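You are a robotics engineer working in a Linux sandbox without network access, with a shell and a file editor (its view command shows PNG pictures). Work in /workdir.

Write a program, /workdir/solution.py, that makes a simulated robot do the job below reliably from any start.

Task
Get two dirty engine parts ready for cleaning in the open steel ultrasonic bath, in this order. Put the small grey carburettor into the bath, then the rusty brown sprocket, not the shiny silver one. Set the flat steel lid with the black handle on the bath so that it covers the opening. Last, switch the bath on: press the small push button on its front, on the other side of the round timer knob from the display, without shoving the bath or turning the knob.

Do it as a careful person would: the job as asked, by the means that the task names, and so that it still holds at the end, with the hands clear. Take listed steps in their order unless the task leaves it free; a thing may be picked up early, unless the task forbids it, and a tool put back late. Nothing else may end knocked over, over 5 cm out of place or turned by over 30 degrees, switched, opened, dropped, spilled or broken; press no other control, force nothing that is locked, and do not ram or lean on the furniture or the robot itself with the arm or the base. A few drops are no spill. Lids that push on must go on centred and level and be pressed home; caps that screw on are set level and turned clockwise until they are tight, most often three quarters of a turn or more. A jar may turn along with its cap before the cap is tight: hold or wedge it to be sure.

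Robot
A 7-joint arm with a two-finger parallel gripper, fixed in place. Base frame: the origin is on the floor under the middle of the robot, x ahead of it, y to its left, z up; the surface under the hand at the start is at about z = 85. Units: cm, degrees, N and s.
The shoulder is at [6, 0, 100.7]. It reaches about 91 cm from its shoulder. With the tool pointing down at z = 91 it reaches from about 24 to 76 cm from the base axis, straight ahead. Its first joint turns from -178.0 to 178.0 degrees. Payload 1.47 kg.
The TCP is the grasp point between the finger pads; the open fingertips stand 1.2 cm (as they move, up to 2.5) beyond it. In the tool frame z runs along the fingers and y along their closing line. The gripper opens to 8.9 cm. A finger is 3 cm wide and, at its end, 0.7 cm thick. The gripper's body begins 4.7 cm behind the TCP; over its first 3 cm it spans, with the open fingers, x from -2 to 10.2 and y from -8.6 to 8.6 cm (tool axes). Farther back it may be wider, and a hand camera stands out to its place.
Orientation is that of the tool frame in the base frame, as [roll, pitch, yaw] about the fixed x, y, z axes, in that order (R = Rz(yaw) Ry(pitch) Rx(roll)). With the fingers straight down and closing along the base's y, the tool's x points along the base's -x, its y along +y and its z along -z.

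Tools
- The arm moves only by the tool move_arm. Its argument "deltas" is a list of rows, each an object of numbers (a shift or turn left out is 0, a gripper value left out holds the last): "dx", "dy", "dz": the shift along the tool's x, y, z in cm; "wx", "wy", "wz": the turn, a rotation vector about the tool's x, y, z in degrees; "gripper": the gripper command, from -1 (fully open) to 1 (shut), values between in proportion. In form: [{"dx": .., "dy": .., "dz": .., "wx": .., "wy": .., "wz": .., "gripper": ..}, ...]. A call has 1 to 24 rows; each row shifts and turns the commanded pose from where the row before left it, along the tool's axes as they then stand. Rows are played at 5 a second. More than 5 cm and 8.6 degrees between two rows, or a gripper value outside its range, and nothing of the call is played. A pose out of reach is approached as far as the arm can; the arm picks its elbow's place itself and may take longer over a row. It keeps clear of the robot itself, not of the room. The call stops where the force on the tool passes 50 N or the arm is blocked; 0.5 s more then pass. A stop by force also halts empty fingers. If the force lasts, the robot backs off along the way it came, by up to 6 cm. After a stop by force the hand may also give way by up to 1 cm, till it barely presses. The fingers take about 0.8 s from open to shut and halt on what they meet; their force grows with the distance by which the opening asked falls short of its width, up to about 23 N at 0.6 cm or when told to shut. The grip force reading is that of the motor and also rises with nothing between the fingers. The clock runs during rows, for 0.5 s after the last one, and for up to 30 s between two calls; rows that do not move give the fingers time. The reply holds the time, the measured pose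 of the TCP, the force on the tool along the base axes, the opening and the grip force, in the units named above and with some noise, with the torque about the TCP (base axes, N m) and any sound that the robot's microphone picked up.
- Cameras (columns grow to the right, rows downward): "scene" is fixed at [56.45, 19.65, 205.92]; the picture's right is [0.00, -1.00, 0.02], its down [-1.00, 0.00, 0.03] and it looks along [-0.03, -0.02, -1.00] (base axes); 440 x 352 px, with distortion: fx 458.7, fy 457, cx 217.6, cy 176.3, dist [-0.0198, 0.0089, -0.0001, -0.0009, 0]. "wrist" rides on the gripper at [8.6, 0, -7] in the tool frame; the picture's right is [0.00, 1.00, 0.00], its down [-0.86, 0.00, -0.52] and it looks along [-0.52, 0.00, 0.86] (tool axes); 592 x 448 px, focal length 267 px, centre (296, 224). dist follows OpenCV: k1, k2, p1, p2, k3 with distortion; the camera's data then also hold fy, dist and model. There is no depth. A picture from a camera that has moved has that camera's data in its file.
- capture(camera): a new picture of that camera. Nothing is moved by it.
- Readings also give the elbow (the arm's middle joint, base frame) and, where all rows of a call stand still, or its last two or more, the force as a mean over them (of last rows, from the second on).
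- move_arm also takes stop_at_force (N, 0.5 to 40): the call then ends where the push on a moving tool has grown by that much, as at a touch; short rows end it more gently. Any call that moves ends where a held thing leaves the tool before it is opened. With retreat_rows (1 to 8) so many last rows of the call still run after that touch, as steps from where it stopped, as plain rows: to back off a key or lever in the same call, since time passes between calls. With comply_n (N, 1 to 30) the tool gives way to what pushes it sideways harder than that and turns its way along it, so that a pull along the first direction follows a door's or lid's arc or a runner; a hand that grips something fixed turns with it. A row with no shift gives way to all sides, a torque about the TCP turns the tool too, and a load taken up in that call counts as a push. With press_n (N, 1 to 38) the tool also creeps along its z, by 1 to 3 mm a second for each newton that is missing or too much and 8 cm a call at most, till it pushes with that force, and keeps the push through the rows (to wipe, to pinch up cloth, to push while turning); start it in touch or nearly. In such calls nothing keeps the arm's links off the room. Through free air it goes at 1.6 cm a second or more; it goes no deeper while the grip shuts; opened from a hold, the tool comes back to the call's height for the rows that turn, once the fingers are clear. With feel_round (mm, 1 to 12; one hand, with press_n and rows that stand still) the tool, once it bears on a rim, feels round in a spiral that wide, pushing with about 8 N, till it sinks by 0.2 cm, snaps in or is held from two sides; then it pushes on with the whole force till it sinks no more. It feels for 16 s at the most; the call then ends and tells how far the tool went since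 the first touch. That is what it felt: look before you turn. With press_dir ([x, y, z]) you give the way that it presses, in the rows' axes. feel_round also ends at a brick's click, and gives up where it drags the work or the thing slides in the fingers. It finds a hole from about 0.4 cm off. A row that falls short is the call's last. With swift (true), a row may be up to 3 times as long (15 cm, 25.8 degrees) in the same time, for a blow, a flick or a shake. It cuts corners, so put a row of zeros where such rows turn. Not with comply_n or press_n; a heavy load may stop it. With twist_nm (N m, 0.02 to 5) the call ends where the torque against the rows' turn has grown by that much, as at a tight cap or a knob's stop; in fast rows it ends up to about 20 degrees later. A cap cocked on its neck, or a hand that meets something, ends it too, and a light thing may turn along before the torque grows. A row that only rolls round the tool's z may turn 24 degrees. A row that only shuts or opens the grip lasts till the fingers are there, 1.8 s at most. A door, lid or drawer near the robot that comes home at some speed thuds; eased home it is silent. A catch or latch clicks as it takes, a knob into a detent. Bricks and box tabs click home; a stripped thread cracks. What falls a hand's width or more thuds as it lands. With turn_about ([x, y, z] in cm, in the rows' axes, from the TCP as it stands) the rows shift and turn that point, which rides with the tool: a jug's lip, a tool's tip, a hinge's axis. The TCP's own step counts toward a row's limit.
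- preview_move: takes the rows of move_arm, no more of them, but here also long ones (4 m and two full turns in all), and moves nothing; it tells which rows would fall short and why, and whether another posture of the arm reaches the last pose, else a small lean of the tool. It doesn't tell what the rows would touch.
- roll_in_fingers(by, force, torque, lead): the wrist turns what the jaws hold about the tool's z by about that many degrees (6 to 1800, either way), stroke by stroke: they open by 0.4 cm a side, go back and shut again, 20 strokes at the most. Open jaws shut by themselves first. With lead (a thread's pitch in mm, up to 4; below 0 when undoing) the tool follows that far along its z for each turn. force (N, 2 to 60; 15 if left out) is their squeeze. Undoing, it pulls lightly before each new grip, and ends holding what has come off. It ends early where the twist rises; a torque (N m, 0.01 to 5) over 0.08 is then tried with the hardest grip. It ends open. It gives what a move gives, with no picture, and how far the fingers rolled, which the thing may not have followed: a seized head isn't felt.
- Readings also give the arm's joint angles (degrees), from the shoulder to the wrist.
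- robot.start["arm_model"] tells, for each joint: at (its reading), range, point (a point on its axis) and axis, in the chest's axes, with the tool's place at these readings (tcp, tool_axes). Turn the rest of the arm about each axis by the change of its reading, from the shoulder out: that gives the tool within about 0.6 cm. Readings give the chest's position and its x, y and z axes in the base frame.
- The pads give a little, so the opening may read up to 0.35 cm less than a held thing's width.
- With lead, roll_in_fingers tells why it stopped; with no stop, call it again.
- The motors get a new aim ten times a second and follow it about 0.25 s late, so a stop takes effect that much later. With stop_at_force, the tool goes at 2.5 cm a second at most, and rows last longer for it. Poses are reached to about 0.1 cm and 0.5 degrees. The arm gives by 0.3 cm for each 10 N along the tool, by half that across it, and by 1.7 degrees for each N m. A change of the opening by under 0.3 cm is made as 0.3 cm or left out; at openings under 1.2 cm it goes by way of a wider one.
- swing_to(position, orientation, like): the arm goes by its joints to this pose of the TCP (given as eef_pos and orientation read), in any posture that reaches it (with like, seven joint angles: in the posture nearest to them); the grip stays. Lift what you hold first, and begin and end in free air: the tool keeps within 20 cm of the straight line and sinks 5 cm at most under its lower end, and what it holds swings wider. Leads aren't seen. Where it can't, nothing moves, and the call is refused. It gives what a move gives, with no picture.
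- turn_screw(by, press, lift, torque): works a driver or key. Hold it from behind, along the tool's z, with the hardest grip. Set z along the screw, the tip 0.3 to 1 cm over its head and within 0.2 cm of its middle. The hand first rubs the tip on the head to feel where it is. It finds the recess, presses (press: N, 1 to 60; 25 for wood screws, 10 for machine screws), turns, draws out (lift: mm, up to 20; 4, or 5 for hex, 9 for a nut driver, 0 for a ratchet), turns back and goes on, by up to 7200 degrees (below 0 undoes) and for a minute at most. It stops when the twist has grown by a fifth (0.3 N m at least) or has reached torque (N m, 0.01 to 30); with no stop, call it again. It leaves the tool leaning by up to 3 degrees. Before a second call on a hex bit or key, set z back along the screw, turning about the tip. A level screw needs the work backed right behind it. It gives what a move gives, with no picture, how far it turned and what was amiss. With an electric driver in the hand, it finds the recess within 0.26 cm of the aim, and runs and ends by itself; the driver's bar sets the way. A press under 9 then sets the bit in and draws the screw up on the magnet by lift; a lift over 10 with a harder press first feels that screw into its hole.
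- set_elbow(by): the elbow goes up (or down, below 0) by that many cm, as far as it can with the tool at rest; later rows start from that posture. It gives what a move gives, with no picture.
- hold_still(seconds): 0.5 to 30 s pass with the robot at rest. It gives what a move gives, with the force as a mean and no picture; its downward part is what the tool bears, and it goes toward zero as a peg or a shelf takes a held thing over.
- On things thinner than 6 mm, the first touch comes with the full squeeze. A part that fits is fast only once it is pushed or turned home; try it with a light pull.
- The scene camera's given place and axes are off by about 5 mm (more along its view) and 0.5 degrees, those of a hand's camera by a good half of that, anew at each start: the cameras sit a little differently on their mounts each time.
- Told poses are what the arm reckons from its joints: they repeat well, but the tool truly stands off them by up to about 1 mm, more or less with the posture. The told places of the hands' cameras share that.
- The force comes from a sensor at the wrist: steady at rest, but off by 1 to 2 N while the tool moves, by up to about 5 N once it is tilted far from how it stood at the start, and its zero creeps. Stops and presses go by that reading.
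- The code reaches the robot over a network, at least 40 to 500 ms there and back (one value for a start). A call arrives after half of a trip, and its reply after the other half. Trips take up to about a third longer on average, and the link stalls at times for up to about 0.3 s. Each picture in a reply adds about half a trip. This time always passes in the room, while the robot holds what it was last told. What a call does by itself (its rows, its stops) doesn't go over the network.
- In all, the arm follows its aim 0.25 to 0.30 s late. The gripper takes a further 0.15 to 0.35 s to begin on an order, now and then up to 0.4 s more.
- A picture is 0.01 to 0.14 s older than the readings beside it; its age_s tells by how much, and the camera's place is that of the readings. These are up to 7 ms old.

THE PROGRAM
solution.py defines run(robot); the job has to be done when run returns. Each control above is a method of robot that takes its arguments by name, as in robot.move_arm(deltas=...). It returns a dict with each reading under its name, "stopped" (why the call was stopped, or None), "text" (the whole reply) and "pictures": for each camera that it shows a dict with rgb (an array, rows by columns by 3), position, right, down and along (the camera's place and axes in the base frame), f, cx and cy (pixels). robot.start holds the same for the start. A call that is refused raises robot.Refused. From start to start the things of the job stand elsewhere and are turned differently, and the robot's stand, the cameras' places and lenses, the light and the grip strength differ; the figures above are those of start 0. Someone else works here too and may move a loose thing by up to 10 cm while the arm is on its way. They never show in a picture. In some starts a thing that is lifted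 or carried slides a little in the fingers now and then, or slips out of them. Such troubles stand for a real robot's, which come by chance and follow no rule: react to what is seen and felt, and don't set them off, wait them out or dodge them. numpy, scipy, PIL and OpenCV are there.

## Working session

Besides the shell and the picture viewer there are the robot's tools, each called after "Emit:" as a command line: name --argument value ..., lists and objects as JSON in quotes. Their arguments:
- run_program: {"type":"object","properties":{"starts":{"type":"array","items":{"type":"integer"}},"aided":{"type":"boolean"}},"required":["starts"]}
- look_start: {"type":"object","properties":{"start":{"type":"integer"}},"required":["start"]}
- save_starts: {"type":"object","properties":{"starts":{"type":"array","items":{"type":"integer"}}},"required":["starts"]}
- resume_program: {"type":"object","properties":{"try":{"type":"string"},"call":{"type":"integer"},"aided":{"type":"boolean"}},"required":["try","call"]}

Start 0 reads:
time_s: 0.0
eef_pos: [35.91, -7.95, 124.69]
orientation: [179.9, 0.0, -179.9]
wrist_force: [0.0, 0.0, 0.0]
wrist_torque: [0.0, 0.0, 0.0]
width: 8.89
gripper_force: 0.2
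joint angles: [-93.0, -37.3, 39.1, 88.4, 26.1, 119.6, 133.4]
elbow: [10.09, 14.3, 126.51]
chest position: [-0.0, -0.01, 100.7]
chest axes: [[1.0, 0.0, 0.0], [0.0, 1.0, 0.0], [0.0, 0.0, 1.0]]
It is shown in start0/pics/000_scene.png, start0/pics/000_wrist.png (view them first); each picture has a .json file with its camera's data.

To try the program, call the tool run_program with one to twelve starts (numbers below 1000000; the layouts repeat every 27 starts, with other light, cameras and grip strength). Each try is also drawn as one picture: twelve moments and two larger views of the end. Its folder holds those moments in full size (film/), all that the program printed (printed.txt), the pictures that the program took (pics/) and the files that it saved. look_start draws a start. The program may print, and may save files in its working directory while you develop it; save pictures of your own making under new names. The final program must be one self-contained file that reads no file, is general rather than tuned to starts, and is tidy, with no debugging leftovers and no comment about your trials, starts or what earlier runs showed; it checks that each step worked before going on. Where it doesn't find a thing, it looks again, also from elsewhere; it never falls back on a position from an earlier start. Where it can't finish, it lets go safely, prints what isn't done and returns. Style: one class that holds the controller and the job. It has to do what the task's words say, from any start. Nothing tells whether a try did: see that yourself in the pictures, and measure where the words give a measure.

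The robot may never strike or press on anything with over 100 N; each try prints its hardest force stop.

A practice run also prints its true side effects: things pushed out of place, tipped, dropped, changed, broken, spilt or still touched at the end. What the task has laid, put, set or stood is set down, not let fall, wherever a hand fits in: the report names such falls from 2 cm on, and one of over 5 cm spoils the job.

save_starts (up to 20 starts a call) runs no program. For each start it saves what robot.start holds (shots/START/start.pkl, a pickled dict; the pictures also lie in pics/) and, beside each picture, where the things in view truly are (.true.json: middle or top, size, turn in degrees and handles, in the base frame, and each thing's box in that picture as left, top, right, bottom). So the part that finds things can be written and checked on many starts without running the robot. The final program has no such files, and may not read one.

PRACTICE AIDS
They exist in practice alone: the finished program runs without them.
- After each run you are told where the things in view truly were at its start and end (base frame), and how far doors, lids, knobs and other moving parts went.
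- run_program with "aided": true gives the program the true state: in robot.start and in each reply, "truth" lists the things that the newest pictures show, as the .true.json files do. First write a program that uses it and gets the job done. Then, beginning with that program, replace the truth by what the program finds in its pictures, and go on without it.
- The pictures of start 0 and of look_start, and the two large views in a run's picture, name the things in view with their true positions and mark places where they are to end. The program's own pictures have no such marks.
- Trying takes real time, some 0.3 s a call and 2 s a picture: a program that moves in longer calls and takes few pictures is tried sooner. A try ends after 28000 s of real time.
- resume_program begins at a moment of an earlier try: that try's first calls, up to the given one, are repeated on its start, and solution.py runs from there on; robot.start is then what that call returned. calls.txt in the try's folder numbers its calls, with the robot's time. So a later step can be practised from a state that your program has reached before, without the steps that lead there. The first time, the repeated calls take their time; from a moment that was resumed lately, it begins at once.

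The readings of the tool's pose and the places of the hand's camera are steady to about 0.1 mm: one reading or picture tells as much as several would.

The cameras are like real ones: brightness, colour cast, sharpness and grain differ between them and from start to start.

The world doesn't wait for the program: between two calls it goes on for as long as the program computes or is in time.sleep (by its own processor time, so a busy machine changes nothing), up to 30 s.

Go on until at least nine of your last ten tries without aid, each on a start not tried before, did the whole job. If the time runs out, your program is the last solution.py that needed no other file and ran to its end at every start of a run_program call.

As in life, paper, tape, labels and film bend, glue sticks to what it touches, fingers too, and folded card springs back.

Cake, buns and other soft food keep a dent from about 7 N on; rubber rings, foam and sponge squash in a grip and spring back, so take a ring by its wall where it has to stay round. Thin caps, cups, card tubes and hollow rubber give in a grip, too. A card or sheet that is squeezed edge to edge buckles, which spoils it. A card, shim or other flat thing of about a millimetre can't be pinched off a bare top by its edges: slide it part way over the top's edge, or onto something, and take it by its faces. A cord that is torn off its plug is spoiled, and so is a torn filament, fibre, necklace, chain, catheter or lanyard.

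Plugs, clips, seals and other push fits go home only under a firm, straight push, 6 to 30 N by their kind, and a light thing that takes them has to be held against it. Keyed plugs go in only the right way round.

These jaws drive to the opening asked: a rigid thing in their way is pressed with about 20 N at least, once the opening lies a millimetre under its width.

```bash
cd /workdir; ls -laR . | head -50; cat start0/pics/*.json; nproc; free -g; python3 -c "import cv2, scipy, numpy; print(cv2.__version__, scipy.__version__, numpy.__version__)"
```

```text
.:
total 16
drwxr-xr-x  4 agent agent 4096 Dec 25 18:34 .
drwxr-xr-x 22 root  root  4096 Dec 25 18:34 ..
drwxr-xr-x  2 agent agent 4096 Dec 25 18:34 pics
drwxr-xr-x  3 agent agent 4096 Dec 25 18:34 start0

./pics:
total 8
drwxr-xr-x 2 agent agent 4096 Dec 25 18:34 .
drwxr-xr-x 4 agent agent 4096 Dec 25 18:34 ..

./start0:
total 12
drwxr-xr-x 3 agent agent 4096 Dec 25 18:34 .
drwxr-xr-x 4 agent agent 4096 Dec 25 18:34 ..
drwxr-xr-x 2 agent agent 4096 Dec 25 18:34 pics

./start0/pics:
total 548
drwxr-xr-x 2 agent agent   4096 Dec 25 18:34 .
drwxr-xr-x 3 agent agent   4096 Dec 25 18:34 ..
-rw-r--r-- 1 agent agent    276 Jan  1  1970 000_scene.json
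-rw-r--r-- 1 agent agent 206563 Jan  1  1970 000_scene.png
-rw-r--r-- 1 agent agent    193 Jan  1  1970 000_wrist.json
-rw-r--r-- 1 agent agent 335458 Jan  1  1970 000_wrist.png
{"position": [56.45, 19.65, 205.92], "right": [0.0, -0.9998, 0.0187], "down": [-0.9994, 0.0007, 0.0348], "along": [-0.0348, -0.0187, -0.9992], "f": 458.7, "cx": 217.6, "cy": 176.3, "fy": 457.0, "dist": [-0.0198, 0.0089, -0.0001, -0.0009, 0], "model": "radial", "age_s": 0.073}{"position": [27.25, -8.01, 131.72], "right": [-0.0012, 1.0, 0.0005], "down": [0.8565, 0.0008, 0.5161], "along": [0.5161, 0.0011, -0.8565], "f": 266.8, "cx": 296.0, "cy": 224.0, "age_s": 0.073}2
               total        used        free      shared  buff/cache   available
Mem:               3           0           3           0           0           3
Swap:              0           0           0
4.12.0 1.16.1 2.3.5
```

View /workdir/start0/pics/000_scene.png

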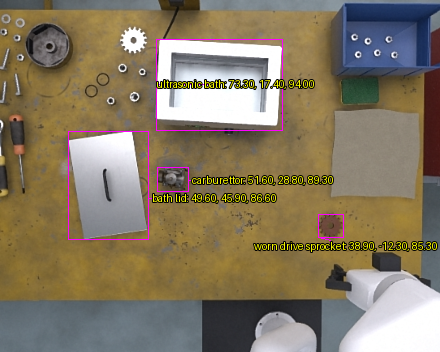

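View /workdir/start0/pics/000_wrist.png

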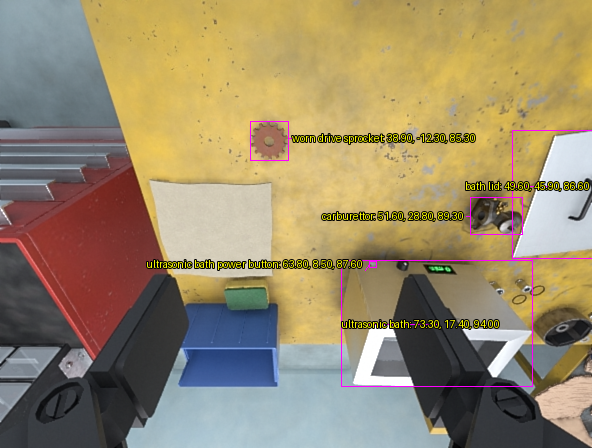

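Emit:
save_starts --starts '[0,1,2,3,4,5,6,7,8,9,10,11,12,13,14,15,16,17,18,19]'

```text
shots/0: start.pkl, pics/000_scene.true.json, pics/000_wrist.true.json
shots/1: start.pkl, pics/000_scene.true.json, pics/000_wrist.true.json
shots/2: start.pkl, pics/000_scene.true.json, pics/000_wrist.true.json
shots/3: start.pkl, pics/000_scene.true.json, pics/000_wrist.true.json
shots/4: start.pkl, pics/000_scene.true.json, pics/000_wrist.true.json
shots/5: start.pkl, pics/000_scene.true.json, pics/000_wrist.true.json
shots/6: start.pkl, pics/000_scene.true.json, pics/000_wrist.true.json
shots/7: start.pkl, pics/000_scene.true.json, pics/000_wrist.true.json
shots/8: start.pkl, pics/000_scene.true.json, pics/000_wrist.true.json
shots/9: start.pkl, pics/000_scene.true.json, pics/000_wrist.true.json
shots/10: start.pkl, pics/000_scene.true.json, pics/000_wrist.true.json
shots/11: start.pkl, pics/000_scene.true.json, pics/000_wrist.true.json
shots/12: start.pkl, pics/000_scene.true.json, pics/000_wrist.true.json
shots/13: start.pkl, pics/000_scene.true.json, pics/000_wrist.true.json
shots/14: start.pkl, pics/000_scene.true.json, pics/000_wrist.true.json
shots/15: start.pkl, pics/000_scene.true.json, pics/000_wrist.true.json
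shots/16: start.pkl, pics/000_scene.true.json, pics/000_wrist.true.json
shots/17: start.pkl, pics/000_scene.true.json, pics/000_wrist.true.json
shots/18: start.pkl, pics/000_scene.true.json, pics/000_wrist.true.json
shots/19: start.pkl, pics/000_scene.true.json, pics/000_wrist.true.json
```

Emit:
look_start --start 1

```text
time_s: 0.0
eef_pos: [31.81, -3.6, 127.46]
orientation: [179.8, 0.1, 179.9]
wrist_force: [0.0, 0.0, 0.0]
wrist_torque: [0.0, 0.0, 0.0]
width: 8.88
gripper_force: 0.0
joint angles: [-90.9, -42.1, 32.2, 85.5, 27.5, 128.7, 132.2]
elbow: [9.1, 16.31, 125.41]
chest position: [0.0, 0.0, 100.71]
chest axes: [[1.0, -0.0002, 0.0], [0.0002, 1.0, 0.0], [0.0, 0.0, 1.0]]
pictures: runs/002_start1/pics/000_scene.png, runs/002_start1/pics/000_wrist.png
```

Emit:
save_starts --starts '[20,21,22,23,24,25,26,27,28,29,30,31,32,33,34,35,36,37,38,39]'

```text
shots/20: start.pkl, pics/000_scene.true.json, pics/000_wrist.true.json
shots/21: start.pkl, pics/000_scene.true.json, pics/000_wrist.true.json
shots/22: start.pkl, pics/000_scene.true.json, pics/000_wrist.true.json
shots/23: start.pkl, pics/000_scene.true.json, pics/000_wrist.true.json
shots/24: start.pkl, pics/000_scene.true.json, pics/000_wrist.true.json
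shots/25: start.pkl, pics/000_scene.true.json, pics/000_wrist.true.json
shots/26: start.pkl, pics/000_scene.true.json, pics/000_wrist.true.json
shots/27: start.pkl, pics/000_scene.true.json, pics/000_wrist.true.json
shots/28: start.pkl, pics/000_scene.true.json, pics/000_wrist.true.json
shots/29: start.pkl, pics/000_scene.true.json, pics/000_wrist.true.json
shots/30: start.pkl, pics/000_scene.true.json, pics/000_wrist.true.json
shots/31: start.pkl, pics/000_scene.true.json, pics/000_wrist.true.json
shots/32: start.pkl, pics/000_scene.true.json, pics/000_wrist.true.json
shots/33: start.pkl, pics/000_scene.true.json, pics/000_wrist.true.json
shots/34: start.pkl, pics/000_scene.true.json, pics/000_wrist.true.json
shots/35: start.pkl, pics/000_scene.true.json, pics/000_wrist.true.json
shots/36: start.pkl, pics/000_scene.true.json, pics/000_wrist.true.json
shots/37: start.pkl, pics/000_scene.true.json, pics/000_wrist.true.json
shots/38: start.pkl, pics/000_scene.true.json, pics/000_wrist.true.json
shots/39: start.pkl, pics/000_scene.true.json, pics/000_wrist.true.json
```

```bash
cd /workdir; ls -R shots/0 runs; cat shots/0/pics/*.true.json; python3 -c "
import pickle
d=pickle.load(open('shots/0/start.pkl','rb'))
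for k,v in d.items():
    if k=='pictures':
        for c,p in v.items():
            print(c,{a:(b if a!='rgb' else b.shape) for a,b in p.items()})
    else: print(k,v)
"
```

```text
runs:
002_start1

runs/002_start1:
pics

runs/002_start1/pics:
000_scene.json
000_scene.png
000_wrist.json
000_wrist.png

shots/0:
pics
start.pkl

shots/0/pics:
000_scene.json
000_scene.png
000_scene.true.json
000_wrist.json
000_wrist.png
000_wrist.true.json
{"time_s": 0.0, "things": [{"name": "carburettor", "centre": [51.6, 28.8, 89.3], "size": [7.1, 6.0, 8.6], "yaw": -98.0, "tilt": 0, "foot_top_z": [85.0, 93.6], "box": [157, 167, 188, 191]}, {"name": "ultrasonic bath", "centre": [73.3, 17.4, 94.0], "size": [27.0, 17.6, 18.0], "yaw": -93.0, "tilt": 0, "foot_top_z": [85.0, 103.0], "box": [156, 39, 282, 130]}, {"name": "worn drive sprocket", "centre": [38.9, -12.3, 85.3], "size": [6.1, 6.1, 0.6], "yaw": 167.0, "tilt": 0, "foot_top_z": [85.0, 85.6], "box": [318, 214, 343, 237]}, {"name": "bath lid", "centre": [49.6, 45.9, 86.6], "size": [26.2, 16.8, 3.1], "yaw": -172.0, "tilt": 0, "foot_top_z": [85.0, 88.1], "handles": [[49.6, 45.9, 87.6]], "box": [68, 131, 148, 239]}, {"name": "ultrasonic bath power button", "centre": [63.8, 8.5, 87.6], "handles": [[63.6, 8.5, 87.6]], "moves": "slides", "axis": [1.0, -0.05, 0.0], "now": -0.0, "shut_open": [0.0, 0.2]}]}{"time_s": 0.0, "things": [{"name": "carburettor", "centre": [51.6, 28.8, 89.3], "size": [7.1, 6.0, 8.6], "yaw": -98.0, "tilt": 0, "foot_top_z": [85.0, 93.6], "box": [470, 197, 522, 234]}, {"name": "ultrasonic bath", "centre": [73.3, 17.4, 94.0], "size": [27.0, 17.6, 18.0], "yaw": -93.0, "tilt": 0, "foot_top_z": [85.0, 103.0], "box": [341, 260, 532, 386]}, {"name": "worn drive sprocket", "centre": [38.9, -12.3, 85.3], "size": [6.1, 6.1, 0.6],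 "yaw": 167.0, "tilt": 0, "foot_top_z": [85.0, 85.6], "box": [250, 121, 288, 160]}, {"name": "bath lid", "centre": [49.6, 45.9, 86.6], "size": [26.2, 16.8, 3.1], "yaw": -172.0, "tilt": 0, "foot_top_z": [85.0, 88.1], "handles": [[49.6, 45.9, 87.6]], "box": [512, 130, 592, 258]}, {"name": "ultrasonic bath power button", "centre": [63.8, 8.5, 87.6], "handles": [[63.6, 8.5, 87.6]], "moves": "slides", "axis": [1.0, -0.05, 0.0], "now": -0.0, "shut_open": [0.0, 0.2], "box": [369, 261, 376, 267]}]}stopped None
text time_s: 0.0
eef_pos: [35.91, -7.95, 124.69]
orientation: [179.9, 0.0, -179.9]
wrist_force: [0.0, 0.0, 0.0]
wrist_torque: [0.0, 0.0, 0.0]
width: 8.89
gripper_force: 0.2
joint angles: [-93.0, -37.3, 39.1, 88.4, 26.1, 119.6, 133.4]
elbow: [10.09, 14.3, 126.51]
chest position: [-0.0, -0.01, 100.7]
chest axes: [[1.0, 0.0, 0.0], [0.0, 1.0, 0.0], [0.0, 0.0, 1.0]]
time_s 0.0
eef_pos [35.91, -7.95, 124.69]
orientation [179.9, 0.0, -179.9]
wrist_force [0.0, 0.0, 0.0]
wrist_torque [0.0, 0.0, 0.0]
width 8.89
gripper_force 0.2
joint angles [-93.0, -37.3, 39.1, 88.4, 26.1, 119.6, 133.4]
elbow [10.09, 14.3, 126.51]
chest position [-0.0, -0.01, 100.7]
chest axes [[1.0, 0.0, 0.0], [0.0, 1.0, 0.0], [0.0, 0.0, 1.0]]
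scene {'position': array([ 56.45,  19.65, 205.92]), 'right': array([ 0.    , -0.9998,  0.0187]), 'down': array([-9.994e-01,  7.000e-04,  3.480e-02]), 'along': array([-0.0348, -0.0187, -0.9992]), 'f': 458.7, 'cx': 217.6, 'cy': 176.3, 'fy': 457.0, 'dist': array([-0.0198,  0.0089, -0.0001, -0.0009,  0.    ]), 'model': 'radial', 'age_s': 0.073, 'rgb': (352, 440, 3)}
wrist {'position': array([ 27.25,  -8.01, 131.72]), 'right': array([-1.2e-03,  1.0e+00,  5.0e-04]), 'down': array([8.565e-01, 8.000e-04, 5.161e-01]), 'along': array([ 0.5161,  0.0011, -0.8565]), 'f': 266.8, 'cx': 296.0, 'cy': 224.0, 'age_s': 0.073, 'rgb': (448, 592, 3)}
arm_model {'at': [-92.97, -37.33, 39.14, 88.45, 26.12, 119.55, 133.37], 'range': [[-175.0, 175.0], [-116.0, 118.0], [-175.0, 175.0], [-3.0, 181.0], [-175.0, 175.0], [-95.0, 178.0], [-175.0, 175.0]], 'point': [[6.0, 0.0, 0.0], [6.0, 0.0, 0.0], [6.92, 17.74, 23.3], [10.06, 14.34, 25.77], [30.7, -2.48, 48.67], [30.7, -2.48, 48.67], [35.92, -7.97, 38.96]], 'axis': [[0.0, 0.0, 1.0], [0.9987, -0.0518, 0.0], [0.0314, 0.6056, 0.7952], [0.8006, 0.4611, -0.3827], [0.599, -0.6319, 0.4918], [0.7255, 0.6883, 0.0007], [-0.0006, 0.0017, -1.0]], 'slides': [False, False, False, False, False, False, False], 'tcp': [35.91, -7.95, 23.98], 'tool_axes': [[-1.0, -0.0022, 0.0006], [-0.0022, 1.0, 0.0017], [-0.0006, 0.0017, -1.0]]}
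```

```bash
cd /workdir; mkdir -p dev; cat > dev/sum.py <<'E'
import json,pickle,numpy as np
for s in range(40):
    d=pickle.load(open(f'shots/{s}/start.pkl','rb'))
    t={}
    for c in ('scene','wrist'):
        for x in json.load(open(f'shots/{s}/pics/000_{c}.true.json'))['things']:
            t.setdefault(x['name'],x)
    print(s,d['eef_pos'],np.round(d['pictures']['scene']['position'],0),round(d['pictures']['scene']['f']),d['pictures']['scene']['rgb'].shape,d['pictures']['wrist']['f'],d['pictures']['wrist']['rgb'].shape)
    for n,x in t.items():
        print('    ',n,x['centre'],x.get('size'),x.get('yaw'),x.get('foot_top_z'),x.get('handles',''),x.get('axis',''))
E
python3 dev/sum.py
cat > dev/mont.py <<'E'
import sys,cv2,numpy as np
cam=sys.argv[1]; ss=list(map(int,sys.argv[2:]))
ims=[cv2.imread(f'shots/{s}/pics/000_{cam}.png') for s in ss]
for im,s in zip(ims,ss): cv2.putText(im,str(s),(5,20),0,0.7,(0,0,255),2)
n=3
while len(ims)%n: ims.append(ims[0]*0)
cv2.imwrite('dev/m.png',np.vstack([np.hstack(ims[i:i+n]) for i in range(0,len(ims),n)]))
E
python3 dev/mont.py scene 0 1 2 3 4 5 6 7 8
```

```text
0 [35.91, -7.95, 124.69] [ 56.  20. 206.] 459 (352, 440, 3) 266.8 (448, 592, 3)
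     carburettor [51.6, 28.8, 89.3] [7.1, 6.0, 8.6] -98.0 [85.0, 93.6]  
     ultrasonic bath [73.3, 17.4, 94.0] [27.0, 17.6, 18.0] -93.0 [85.0, 103.0]  
     worn drive sprocket [38.9, -12.3, 85.3] [6.1, 6.1, 0.6] 167.0 [85.0, 85.6]  
     bath lid [49.6, 45.9, 86.6] [26.2, 16.8, 3.1] -172.0 [85.0, 88.1] [[49.6, 45.9, 87.6]] 
     ultrasonic bath power button [63.8, 8.5, 87.6] None None None [[63.6, 8.5, 87.6]] [1.0, -0.05, 0.0]
1 [31.81, -3.6, 127.46] [ 59.  65. 199.] 322 (352, 440, 3) 266.8 (448, 592, 3)
     carburettor [48.4, 17.3, 89.3] [7.1, 6.0, 8.6] -165.0 [85.0, 93.6]  
     ultrasonic bath [77.2, 11.0, 94.0] [27.0, 17.6, 18.0] -90.0 [85.0, 103.0]  
     worn drive sprocket [39.7, 2.9, 85.3] [6.1, 6.1, 0.6] 13.0 [85.0, 85.6]  
     bath lid [49.4, 53.1, 86.6] [26.2, 16.8, 3.1] 124.0 [85.0, 88.1] [[49.4, 53.1, 87.6]] 
2 [31.75, 4.62, 129.68] [ 65.  -6. 201.] 331 (352, 440, 3) 266.8 (448, 592, 3)
     carburettor [35.4, -37.8, 89.3] [7.1, 6.0, 8.6] 30.0 [85.0, 93.6]  
     ultrasonic bath [62.4, -46.8, 94.0] [27.0, 17.6, 18.0] -135.0 [85.0, 103.0]  
     worn drive sprocket [32.2, -28.1, 85.3] [6.1, 6.1, 0.6] -63.0 [85.0, 85.6]  
     bath lid [67.7, 2.8, 86.6] [26.2, 16.8, 3.1] -117.0 [85.0, 88.1] [[67.7, 2.8, 87.6]] 
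     ultrasonic bath power button [49.3, -47.1, 87.6] None None None [[49.2, -47.0, 87.6]] [0.71, -0.71, 0.0]
3 [16.07, -27.7, 129.18] [ 55.  16. 192.] 285 (352, 440, 3) 266.8 (448, 592, 3)
     carburettor [37.8, -20.4, 89.3] [7.1, 6.0, 8.6] 112.0 [85.0, 93.6]  
     ultrasonic bath [62.4, -46.8, 94.0] [27.0, 17.6, 18.0] -135.0 [85.0, 103.0]  
     worn drive sprocket [38.6, -41.4, 85.3] [6.1, 6.1, 0.6] 119.0 [85.0, 85.6]  
     bath lid [61.4, -4.2, 86.6] [26.2, 16.8, 3.1] 71.0 [85.0, 88.1] [[61.4, -4.2, 87.6]] 
4 [32.6, 21.71, 126.2] [ 62.  43. 201.] 428 (352, 440, 3) 266.8 (448, 592, 3)
     carburettor [57.5, -3.2, 89.3] [7.1, 6.0, 8.6] 32.0 [85.0, 93.6]  
     ultrasonic bath [76.4, 3.9, 94.0] [27.0, 17.6, 18.0] -85.0 [85.0, 103.0]  
     worn drive sprocket [43.1, -2.3, 85.3] [6.1, 6.1, 0.6] -1.0 [85.0, 85.6]  
     bath lid [47.0, 41.0, 86.6] [26.2, 16.8, 3.1] -118.0 [85.0, 88.1] [[47.0, 41.0, 87.6]] 
5 [27.31, -28.07, 122.01] [ 57.  -6. 197.] 309 (352, 440, 3) 266.8 (448, 592, 3)
     carburettor [38.8, -23.4, 89.3] [7.1, 6.0, 8.6] -129.0 [85.0, 93.6]  
     ultrasonic bath [69.2, -42.5, 94.0] [27.0, 17.6, 18.0] -135.0 [85.0, 103.0]  
     worn drive sprocket [52.5, -34.9, 85.3] [6.1, 6.1, 0.6] -159.0 [85.0, 85.6]  
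     bath lid [68.0, -6.7, 86.6] [26.2, 16.8, 3.1] -106.0 [85.0, 88.1] [[68.0, -6.7, 87.6]] 
     ultrasonic bath power button [56.2, -42.7, 87.6] None None None [[56.0, -42.6, 87.6]] [0.7, -0.71, 0.0]
     microfibre cloth [31.0, -50.8, 85.3] None None None  
6 [-10.72, 37.68, 122.13] [ 42.  53. 194.] 295 (352, 440, 3) 266.8 (448, 592, 3)
     carburettor [34.5, 38.7, 89.3] [7.1, 6.0, 8.6] -42.0 [85.0, 93.6]  
     ultrasonic bath [43.2, 65.9, 94.0] [27.0, 17.6, 18.0] -45.0 [85.0, 103.0]  
     worn drive sprocket [17.5, 44.7, 85.3] [6.1, 6.1, 0.6] 75.0 [85.0, 85.6]  
     bath lid [4.8, 61.9, 86.6] [26.2, 16.8, 3.1] -112.0 [85.0, 88.1] [[4.8, 61.9, 87.6]] 
7 [26.0, -18.75, 129.52] [ 58.   3. 203.] 289 (352, 440, 3) 266.8 (448, 592, 3)
     carburettor [53.6, -1.9, 89.3] [7.1, 6.0, 8.6] 14.0 [85.0, 93.6]  
     ultrasonic bath [77.2, 6.0, 94.0] [27.0, 17.6, 18.0] -90.0 [85.0, 103.0]  
     worn drive sprocket [47.1, 9.5, 85.3] [6.1, 6.1, 0.6] -63.0 [85.0, 85.6]  
     bath lid [51.2, 34.6, 86.6] [26.2, 16.8, 3.1] -60.0 [85.0, 88.1] [[51.2, 34.6, 87.6]] 
8 [18.9, 25.95, 129.63] [ 56.  41. 196.] 397 (352, 440, 3) 266.8 (448, 592, 3)
     carburettor [38.4, 7.7, 89.3] [7.1, 6.0, 8.6] -113.0 [85.0, 93.6]  
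     ultrasonic bath [75.1, 9.6, 94.0] [27.0, 17.6, 18.0] -84.0 [85.0, 103.0]  
     worn drive sprocket [52.9, 4.1, 85.3] [6.1, 6.1, 0.6] 170.0 [85.0, 85.6]  
     bath lid [46.7, 30.4, 86.6] [26.2, 16.8, 3.1] 110.0 [85.0, 88.1] [[46.7, 30.4, 87.6]] 
9 [31.44, -6.04, 129.83] [ 44.  35. 202.] 271 (352, 440, 3) 266.8 (448, 592, 3)
     carburettor [39.9, 20.2, 89.3] [7.1, 6.0, 8.6] -125.0 [85.0, 93.6]  
     ultrasonic bath [77.2, 11.0, 94.0] [27.0, 17.6, 18.0] -90.0 [85.0, 103.0]  
     worn drive sprocket [52.2, 4.0, 85.3] [6.1, 6.1, 0.6] 128.0 [85.0, 85.6]  
     bath lid [45.3, 48.2, 86.6] [26.2, 16.8, 3.1] 40.0 [85.0, 88.1] [[45.3, 48.2, 87.6]] 
10 [25.62, 26.3, 126.54] [ 57.  56. 194.] 381 (352, 440, 3) 266.8 (448, 592, 3)
     carburettor [45.8, 16.8, 89.3] [7.1, 6.0, 8.6] 32.0 [85.0, 93.6]  
     ultrasonic bath [74.8, 11.6, 94.0] [27.0, 17.6, 18.0] -87.0 [85.0, 103.0]  
     worn drive sprocket [49.2, 2.2, 85.3] [6.1, 6.1, 0.6] -10.0 [85.0, 85.6]  
     bath lid [55.6, 43.5, 86.6] [26.2, 16.8, 3.1] -102.0 [85.0, 88.1] [[55.6, 43.5, 87.6]] 
11 [35.07, 20.47, 124.88] [ 43.  49. 199.] 328 (352, 440, 3) 266.8 (448, 592, 3)
     carburettor [62.8, 4.6, 89.3] [7.1, 6.0, 8.6] 108.0 [85.0, 93.6]  
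     ultrasonic bath [82.2, 11.0, 94.0] [27.0, 17.6, 18.0] -90.0 [85.0, 103.0]  
     worn drive sprocket [47.7, 19.6, 85.3] [6.1, 6.1, 0.6] 93.0 [85.0, 85.6]  
     bath lid [60.9, 48.5, 86.6] [26.2, 16.8, 3.1] 102.0 [85.0, 88.1] [[60.9, 48.5, 87.6]] 
12 [37.52, -11.35, 124.34] [ 76.   7. 200.] 346 (352, 440, 3) 266.8 (448, 592, 3)
     carburettor [45.3, -11.4, 89.3] [7.1, 6.0, 8.6] 145.0 [85.0, 93.6]  
     ultrasonic bath [62.4, -46.8, 94.0] [27.0, 17.6, 18.0] -135.0 [85.0, 103.0]  
     worn drive sprocket [34.4, -18.7, 85.3] [6.1, 6.1, 0.6] -50.0 [85.0, 85.6]  
     bath lid [72.7, -0.7, 86.6] [26.2, 16.8, 3.1] 61.0 [85.0, 88.1] [[72.7, -0.7, 87.6]] 
     ultrasonic bath power button [49.3, -47.1, 87.6] None None None [[49.2, -47.0, 87.6]] [0.71, -0.71, 0.0]
13 [39.1, -1.23, 126.12] [ 72.  43. 200.] 418 (352, 440, 3) 266.8 (448, 592, 3)
     carburettor [36.1, 14.5, 89.3] [7.1, 6.0, 8.6] -166.0 [85.0, 93.6]  
     ultrasonic bath [77.2, 11.0, 94.0] [27.0, 17.6, 18.0] -90.0 [85.0, 103.0]  
     worn drive sprocket [45.9, 9.8, 85.3] [6.1, 6.1, 0.6] 44.0 [85.0, 85.6]  
     bath lid [45.5, 45.9, 86.6] [26.2, 16.8, 3.1] 126.0 [85.0, 88.1] [[45.5, 45.9, 87.6]] 
     ultrasonic bath power button [68.2, 1.5, 87.6] None None None [[68.0, 1.5, 87.6]] [1.0, 0.0, 0.0]
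14 [29.57, 12.35, 127.71] [ 63.  32. 195.] 333 (352, 440, 3) 266.8 (448, 592, 3)
     carburettor [51.1, 37.5, 89.3] [7.1, 6.0, 8.6] -51.0 [85.0, 93.6]  
     ultrasonic bath [63.2, 46.3, 94.0] [27.0, 17.6, 18.0] -48.0 [85.0, 103.0]  
     worn drive sprocket [40.2, 18.4, 85.3] [6.1, 6.1, 0.6] 66.0 [85.0, 85.6]  
     bath lid [28.6, 42.9, 86.6] [26.2, 16.8, 3.1] -53.0 [85.0, 88.1] [[28.6, 42.9, 87.6]] 
15 [25.77, -19.02, 130.97] [ 69.   4. 201.] 337 (352, 440, 3) 266.8 (448, 592, 3)
     carburettor [56.5, -1.8, 89.3] [7.1, 6.0, 8.6] -65.0 [85.0, 93.6]  
     ultrasonic bath [82.2, 11.0, 94.0] [27.0, 17.6, 18.0] -90.0 [85.0, 103.0]  
     worn drive sprocket [42.1, 4.8, 85.3] [6.1, 6.1, 0.6] -96.0 [85.0, 85.6]  
     bath lid [58.8, 29.0, 86.6] [26.2, 16.8, 3.1] 66.0 [85.0, 88.1] [[58.8, 29.0, 87.6]] 
16 [20.83, 24.33, 129.03] [ 66.  55. 194.] 384 (352, 440, 3) 266.8 (448, 592, 3)
     carburettor [64.5, -4.9, 89.3] [7.1, 6.0, 8.6] -7.0 [85.0, 93.6]  
     ultrasonic bath [82.2, 6.0, 94.0] [27.0, 17.6, 18.0] -90.0 [85.0, 103.0]  
     worn drive sprocket [49.6, -4.2, 85.3] [6.1, 6.1, 0.6] 164.0 [85.0, 85.6]  
     bath lid [53.6, 34.7, 86.6] [26.2, 16.8, 3.1] -75.0 [85.0, 88.1] [[53.6, 34.7, 87.6]] 
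17 [20.6, 24.57, 131.38] [ 51.  51. 200.] 380 (352, 440, 3) 266.8 (448, 592, 3)
     carburettor [35.7, 24.3, 89.3] [7.1, 6.0, 8.6] 101.0 [85.0, 93.6]  
     ultrasonic bath [77.2, 11.0, 94.0] [27.0, 17.6, 18.0] -90.0 [85.0, 103.0]  
     worn drive sprocket [61.6, 7.9, 85.3] [6.1, 6.1, 0.6] -53.0 [85.0, 85.6]  
     bath lid [48.2, 48.8, 86.6] [26.2, 16.8, 3.1] -16.0 [85.0, 88.1] [[48.2, 48.8, 87.6]] 
18 [23.03, 22.33, 127.71] [ 35.  12. 193.] 375 (352, 440, 3) 266.8 (448, 592, 3)
     carburettor [44.8, 18.8, 89.3] [7.1, 6.0, 8.6] -141.0 [85.0, 93.6]  
     ultrasonic bath [59.5, 50.1, 94.0] [27.0, 17.6, 18.0] -46.0 [85.0, 103.0]  
     worn drive sprocket [56.8, 27.3, 85.3] [6.1, 6.1, 0.6] -62.0 [85.0, 85.6]  
     bath lid [18.6, 51.0, 86.6] [26.2, 16.8, 3.1] -74.0 [85.0, 88.1] [[18.6, 51.0, 87.6]] 
19 [28.33, 14.94, 129.17] [ 56.  35. 197.] 412 (352, 440, 3) 266.8 (448, 592, 3)
     carburettor [40.8, 27.7, 89.3] [7.1, 6.0, 8.6] 67.0 [85.0, 93.6]  
     ultrasonic bath [77.2, 11.0, 94.0] [27.0, 17.6, 18.0] -90.0 [85.0, 103.0]  
     worn drive sprocket [43.4, 13.9, 85.3] [6.1, 6.1, 0.6] 76.0 [85.0, 85.6]  
     bath lid [57.3, 34.9, 86.6] [26.2, 16.8, 3.1] -90.0 [85.0, 88.1] [[57.3, 34.9, 87.6]] 
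20 [25.32, 27.78, 125.92] [ 27.  64. 196.] 422 (352, 440, 3) 266.8 (448, 592, 3)
     carburettor [35.6, 67.1, 89.3] [7.1, 6.0, 8.6] -135.0 [85.0, 93.6]  
     ultrasonic bath [53.9, 55.3, 94.0] [27.0, 17.6, 18.0] -45.0 [85.0, 103.0]  
     worn drive sprocket [36.5, 41.9, 85.3] [6.1, 6.1, 0.6] 112.0 [85.0, 85.6]  
     bath lid [14.0, 52.5, 86.6] [26.2, 16.8, 3.1] 138.0 [85.0, 88.1] [[14.0, 52.5, 87.6]] 
     ultrasonic bath power button [54.2, 42.3, 87.6] None None None [[54.0, 42.1, 87.6]] [0.71, 0.71, 0.0]
21 [31.92, 2.85, 129.71] [ 45.  48. 195.] 392 (352, 440, 3) 266.8 (448, 592, 3)
     carburettor [32.9, 29.8, 89.3] [7.1, 6.0, 8.6] -158.0 [85.0, 93.6]  
     ultrasonic bath [77.2, 16.0, 94.0] [27.0, 17.6, 18.0] -90.0 [85.0, 103.0]  
     worn drive sprocket [43.9, 26.3, 85.3] [6.1, 6.1, 0.6] 55.0 [85.0, 85.6]  
     bath lid [63.5, 39.0, 86.6] [26.2, 16.8, 3.1] 0.0 [85.0, 88.1] [[63.5, 39.0, 87.6]] 
22 [30.91, 8.23, 131.94] [ 78.  15. 199.] 344 (352, 440, 3) 266.8 (448, 592, 3)
     carburettor [41.0, -8.0, 89.3] [7.1, 6.0, 8.6] 175.0 [85.0, 93.6]  
     ultrasonic bath [65.9, -43.3, 94.0] [27.0, 17.6, 18.0] -135.0 [85.0, 103.0]  
     worn drive sprocket [52.9, -34.5, 85.3] [6.1, 6.1, 0.6] 103.0 [85.0, 85.6]  
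     bath lid [78.5, -1.0, 86.6] [26.2, 16.8, 3.1] 52.0 [85.0, 88.1] [[78.5, -1.0, 87.6]] 
     ultrasonic bath power button [52.8, -43.6, 87.6] None None None [[52.7, -43.4, 87.6]] [0.71, -0.71, 0.0]
23 [27.25, 28.15, 124.87] [ 61.  25. 196.] 388 (352, 440, 3) 266.8 (448, 592, 3)
     carburettor [44.7, 36.6, 89.3] [7.1, 6.0, 8.6] 100.0 [85.0, 93.6]  
     ultrasonic bath [61.0, 48.2, 94.0] [27.0, 17.6, 18.0] -45.0 [85.0, 103.0]  
     worn drive sprocket [30.2, 25.1, 85.3] [6.1, 6.1, 0.6] 136.0 [85.0, 85.6]  
     bath lid [14.8, 49.9, 86.6] [26.2, 16.8, 3.1] -155.0 [85.0, 88.1] [[14.8, 49.9, 87.6]] 
24 [28.17, 15.24, 131.45] [ 61.  54. 195.] 406 (352, 440, 3) 266.8 (448, 592, 3)
     carburettor [60.1, 7.1, 89.3] [7.1, 6.0, 8.6] -79.0 [85.0, 93.6]  
     ultrasonic bath [81.1, 4.3, 94.0] [27.0, 17.6, 18.0] -93.0 [85.0, 103.0]  
     worn drive sprocket [49.4, 3.3, 85.3] [6.1, 6.1, 0.6] -25.0 [85.0, 85.6]  
     bath lid [50.2, 39.3, 86.6] [26.2, 16.8, 3.1] -26.0 [85.0, 88.1] [[50.2, 39.3, 87.6]] 
25 [31.56, 5.62, 128.85] [ 19.  37. 205.] 278 (352, 440, 3) 266.8 (448, 592, 3)
     carburettor [36.2, 21.6, 89.3] [7.1, 6.0, 8.6] -86.0 [85.0, 93.6]  
     ultrasonic bath [53.9, 55.3, 94.0] [27.0, 17.6, 18.0] -45.0 [85.0, 103.0]  
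     worn drive sprocket [22.3, 24.0, 85.3] [6.1, 6.1, 0.6] 105.0 [85.0, 85.6]  
     bath lid [10.5, 65.3, 86.6] [26.2, 16.8, 3.1] 171.0 [85.0, 88.1] [[10.5, 65.3, 87.6]] 
     ultrasonic bath power button [54.2, 42.2, 87.6] None None None [[54.1, 42.1, 87.6]] [0.71, 0.71, 0.0]
26 [31.79, -3.64, 127.4] [ 61.  33. 198.] 378 (352, 440, 3) 266.8 (448, 592, 3)
     carburettor [43.8, 10.3, 89.3] [7.1, 6.0, 8.6] -6.0 [85.0, 93.6]  
     ultrasonic bath [78.4, 18.0, 94.0] [27.0, 17.6, 18.0] -97.0 [85.0, 103.0]  
     worn drive sprocket [59.3, 16.8, 85.3] [6.1, 6.1, 0.6] -173.0 [85.0, 85.6]  
     bath lid [50.0, 45.4, 86.6] [26.2, 16.8, 3.1] -18.0 [85.0, 88.1] [[50.0, 45.4, 87.6]] 
27 [31.36, 6.54, 130.45] [ 58.  16. 206.] 306 (352, 440, 3) 266.8 (448, 592, 3)
     carburettor [51.6, 28.7, 89.3] [7.1, 6.0, 8.6] -98.0 [85.0, 93.6]  
     ultrasonic bath [73.3, 17.4, 94.0] [27.0, 17.6, 18.0] -93.0 [85.0, 103.0]  
     worn drive sprocket [38.9, -12.3, 85.3] [6.1, 6.1, 0.6] 167.0 [85.0, 85.6]  
     bath lid [49.6, 45.9, 86.6] [26.2, 16.8, 3.1] -172.0 [85.0, 88.1] [[49.6, 45.9, 87.6]] 
28 [39.12, -1.79, 122.11] [ 49.  68. 198.] 333 (352, 440, 3) 266.8 (448, 592, 3)
     carburettor [48.4, 17.3, 89.3] [7.1, 6.0, 8.6] -165.0 [85.0, 93.6]  
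     ultrasonic bath [77.2, 11.0, 94.0] [27.0, 17.6, 18.0] -90.0 [85.0, 103.0]  
     worn drive sprocket [39.7, 2.9, 85.3] [6.1, 6.1, 0.6] 13.0 [85.0, 85.6]  
     bath lid [49.4, 53.1, 86.6] [26.2, 16.8, 3.1] 124.0 [85.0, 88.1] [[49.4, 53.1, 87.6]] 
     ultrasonic bath power button [68.2, 1.5, 87.6] None None None [[68.0, 1.5, 87.6]] [1.0, 0.0, 0.0]
     microfibre cloth [57.8, -19.0, 85.3] None None None  
29 [12.03, -29.73, 127.22] [ 47. -29. 203.] 293 (352, 440, 3) 266.8 (448, 592, 3)
     carburettor [35.4, -37.7, 89.3] [7.1, 6.0, 8.6] 30.0 [85.0, 93.6]  
     ultrasonic bath [62.4, -46.8, 94.0] [27.0, 17.6, 18.0] -135.0 [85.0, 103.0]  
     worn drive sprocket [32.2, -28.1, 85.3] [6.1, 6.1, 0.6] -63.0 [85.0, 85.6]  
     bath lid [67.7, 2.8, 86.6] [26.2, 16.8, 3.1] -117.0 [85.0, 88.1] [[67.7, 2.8, 87.6]] 
30 [39.08, -1.62, 122.06] [ 70. -23. 198.] 427 (352, 440, 3) 266.8 (448, 592, 3)
     carburettor [37.8, -20.4, 89.3] [7.1, 6.0, 8.6] 112.0 [85.0, 93.6]  
     ultrasonic bath [62.4, -46.8, 94.0] [27.0, 17.6, 18.0] -135.0 [85.0, 103.0]  
     worn drive sprocket [38.6, -41.4, 85.3] [6.1, 6.1, 0.6] 119.0 [85.0, 85.6]  
     bath lid [61.4, -4.2, 86.6] [26.2, 16.8, 3.1] 71.0 [85.0, 88.1] [[61.4, -4.2, 87.6]] 
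     ultrasonic bath power button [49.3, -47.1, 87.6] None None None [[49.2, -47.0, 87.6]] [0.71, -0.71, 0.0]
31 [30.59, -24.46, 122.06] [ 61.  28. 204.] 413 (352, 440, 3) 266.8 (448, 592, 3)
     carburettor [57.5, -3.2, 89.3] [7.1, 6.0, 8.6] 32.0 [85.0, 93.6]  
     ultrasonic bath [76.4, 3.9, 94.0] [27.0, 17.6, 18.0] -85.0 [85.0, 103.0]  
     worn drive sprocket [43.1, -2.3, 85.3] [6.1, 6.1, 0.6] -1.0 [85.0, 85.6]  
     bath lid [47.0, 41.0, 86.6] [26.2, 16.8, 3.1] -118.0 [85.0, 88.1] [[47.0, 41.0, 87.6]] 
     ultrasonic bath power button [68.2, -6.3, 87.6] None None None [[68.1, -6.3, 87.6]] [1.0, 0.09, 0.0]
32 [36.66, -6.26, 122.11] [ 82.  -7. 195.] 439 (352, 440, 3) 266.8 (448, 592, 3)
     carburettor [38.8, -23.4, 89.3] [7.1, 6.0, 8.6] -129.0 [85.0, 93.6]  
     ultrasonic bath [69.2, -42.5, 94.0] [27.0, 17.6, 18.0] -135.0 [85.0, 103.0]  
     worn drive sprocket [52.5, -34.9, 85.3] [6.1, 6.1, 0.6] -159.0 [85.0, 85.6]  
     bath lid [68.0, -6.7, 86.6] [26.2, 16.8, 3.1] -106.0 [85.0, 88.1] [[68.0, -6.7, 87.6]] 
     ultrasonic bath power button [56.2, -42.7, 87.6] None None None [[56.0, -42.6, 87.6]] [0.7, -0.71, 0.0]
33 [10.0, 30.45, 126.93] [  2.  83. 191.] 435 (352, 440, 3) 266.8 (448, 592, 3)
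     carburettor [34.5, 38.6, 89.3] [7.1, 6.0, 8.6] -42.0 [85.0, 93.6]  
     ultrasonic bath [43.3, 65.9, 94.0] [27.0, 17.6, 18.0] -45.0 [85.0, 103.0]  
     worn drive sprocket [17.5, 44.7, 85.3] [6.1, 6.1, 0.6] 75.0 [85.0, 85.6]  
     bath lid [4.8, 61.9, 86.6] [26.2, 16.8, 3.1] -112.0 [85.0, 88.1] [[4.8, 61.9, 87.6]] 
34 [31.94, 2.62, 131.17] [ 62.  20. 199.] 438 (352, 440, 3) 266.8 (448, 592, 3)
     carburettor [53.6, -1.9, 89.3] [7.1, 6.0, 8.6] 14.0 [85.0, 93.6]  
     ultrasonic bath [77.2, 6.0, 94.0] [27.0, 17.6, 18.0] -90.0 [85.0, 103.0]  
     worn drive sprocket [47.1, 9.5, 85.3] [6.1, 6.1, 0.6] -63.0 [85.0, 85.6]  
     bath lid [51.2, 34.6, 86.6] [26.2, 16.8, 3.1] -60.0 [85.0, 88.1] [[51.2, 34.6, 87.6]] 
35 [35.21, 17.11, 125.56] [ 63.  32. 198.] 445 (352, 440, 3) 266.8 (448, 592, 3)
     carburettor [38.4, 7.7, 89.3] [7.1, 6.0, 8.6] -113.0 [85.0, 93.6]  
     ultrasonic bath [75.1, 9.6, 94.0] [27.0, 17.6, 18.0] -84.0 [85.0, 103.0]  
     worn drive sprocket [52.9, 4.1, 85.3] [6.1, 6.1, 0.6] 170.0 [85.0, 85.6]  
     bath lid [46.7, 30.4, 86.6] [26.2, 16.8, 3.1] 110.0 [85.0, 88.1] [[46.7, 30.4, 87.6]] 
36 [28.4, -14.82, 129.89] [ 54.  37. 204.] 372 (352, 440, 3) 266.8 (448, 592, 3)
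     carburettor [39.9, 20.2, 89.3] [7.1, 6.0, 8.6] -125.0 [85.0, 93.6]  
     ultrasonic bath [77.2, 11.0, 94.0] [27.0, 17.6, 18.0] -90.0 [85.0, 103.0]  
     worn drive sprocket [52.2, 4.0, 85.3] [6.1, 6.1, 0.6] 128.0 [85.0, 85.6]  
     bath lid [45.3, 48.2, 86.6] [26.2, 16.8, 3.1] 40.0 [85.0, 88.1] [[45.3, 48.2, 87.6]] 
37 [30.2, 10.7, 124.44] [ 37.  20. 197.] 354 (352, 440, 3) 266.8 (448, 592, 3)
     carburettor [45.8, 16.8, 89.3] [7.1, 6.0, 8.6] 32.0 [85.0, 93.6]  
     ultrasonic bath [74.8, 11.6, 94.0] [27.0, 17.6, 18.0] -87.0 [85.0, 103.0]  
     worn drive sprocket [49.2, 2.2, 85.3] [6.1, 6.1, 0.6] -10.0 [85.0, 85.6]  
     bath lid [55.6, 43.5, 86.6] [26.2, 16.8, 3.1] -102.0 [85.0, 88.1] [[55.6, 43.5, 87.6]] 
38 [35.01, -7.14, 125.26] [ 33.  13. 197.] 340 (352, 440, 3) 266.8 (448, 592, 3)
     carburettor [62.8, 4.6, 89.3] [7.1, 6.0, 8.6] 108.0 [85.0, 93.6]  
     ultrasonic bath [82.2, 11.0, 94.0] [27.0, 17.6, 18.0] -90.0 [85.0, 103.0]  
     worn drive sprocket [47.7, 19.6, 85.3] [6.1, 6.1, 0.6] 93.0 [85.0, 85.6]  
     bath lid [60.9, 48.5, 86.6] [26.2, 16.8, 3.1] 102.0 [85.0, 88.1] [[60.9, 48.5, 87.6]] 
39 [20.73, -24.43, 126.46] [ 58.  14. 200.] 304 (352, 440, 3) 266.8 (448, 592, 3)
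     carburettor [45.3, -11.4, 89.3] [7.1, 6.0, 8.6] 145.0 [85.0, 93.6]  
     ultrasonic bath [62.4, -46.8, 94.0] [27.0, 17.6, 18.0] -135.0 [85.0, 103.0]  
     worn drive sprocket [34.4, -18.7, 85.3] [6.1, 6.1, 0.6] -50.0 [85.0, 85.6]  
     bath lid [72.7, -0.7, 86.6] [26.2, 16.8, 3.1] 61.0 [85.0, 88.1] [[72.7, -0.7, 87.6]] 
     ultrasonic bath power button [49.3, -47.1, 87.6] None None None [[49.2, -47.0, 87.6]] [0.71, -0.71, 0.0]
```

View /workdir/dev/m.png

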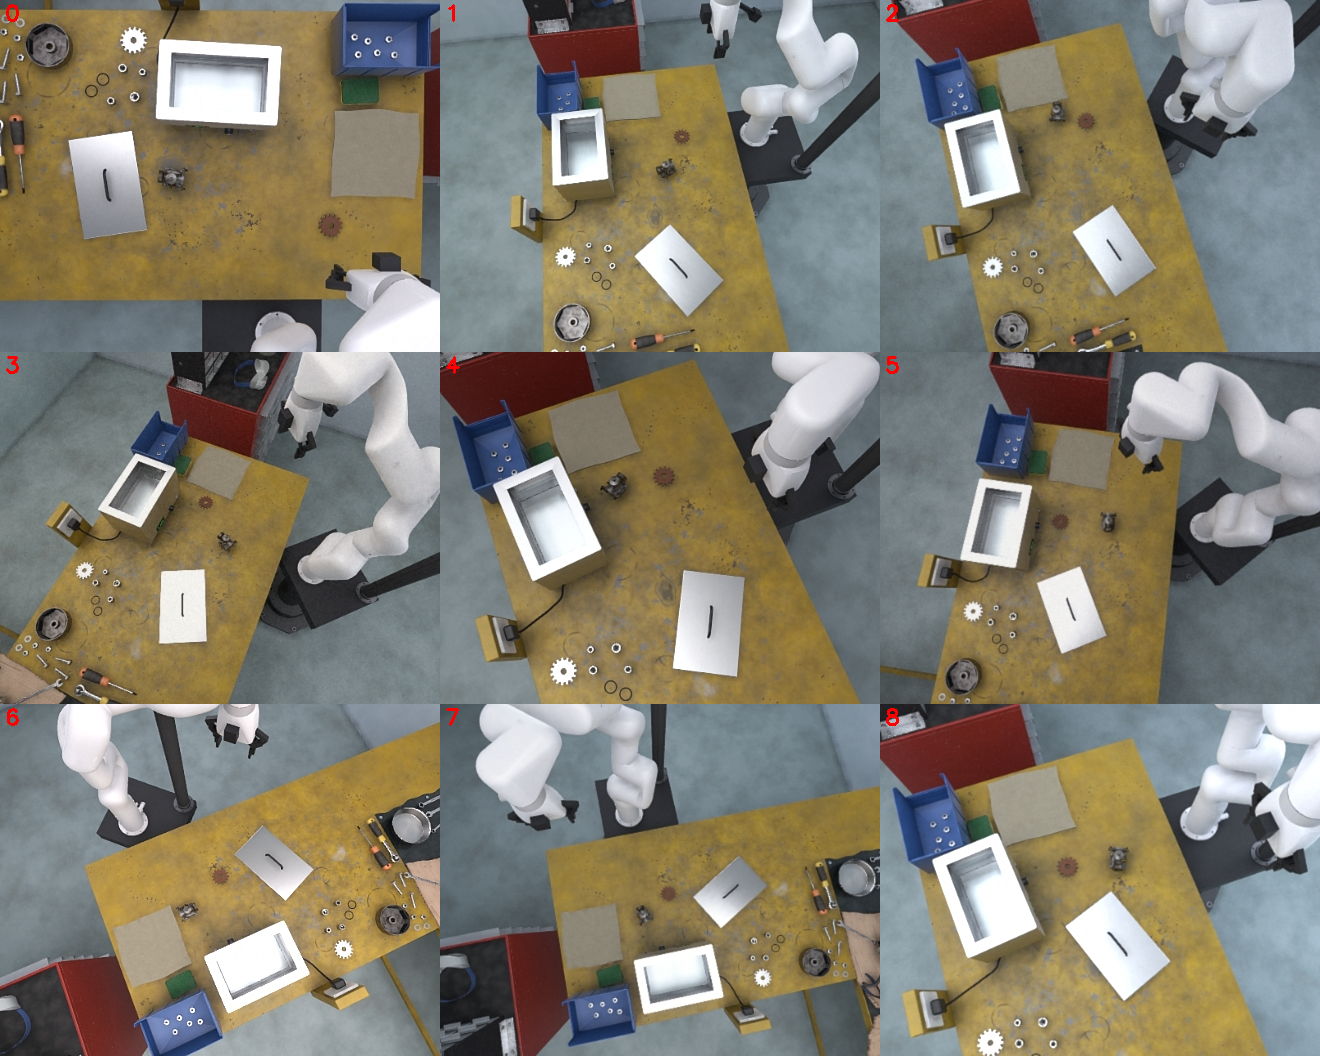

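```bash
cd /workdir; python3 dev/mont.py scene 9 10 11 12 13 14 15 16 17; cp dev/m.png dev/m1.png; python3 dev/mont.py scene 18 19 20 21 22 23 24 25 26; cp dev/m.png dev/m2.png; python3 dev/mont.py wrist 2 5 13 20 28 31
```

```text
(no output)
```

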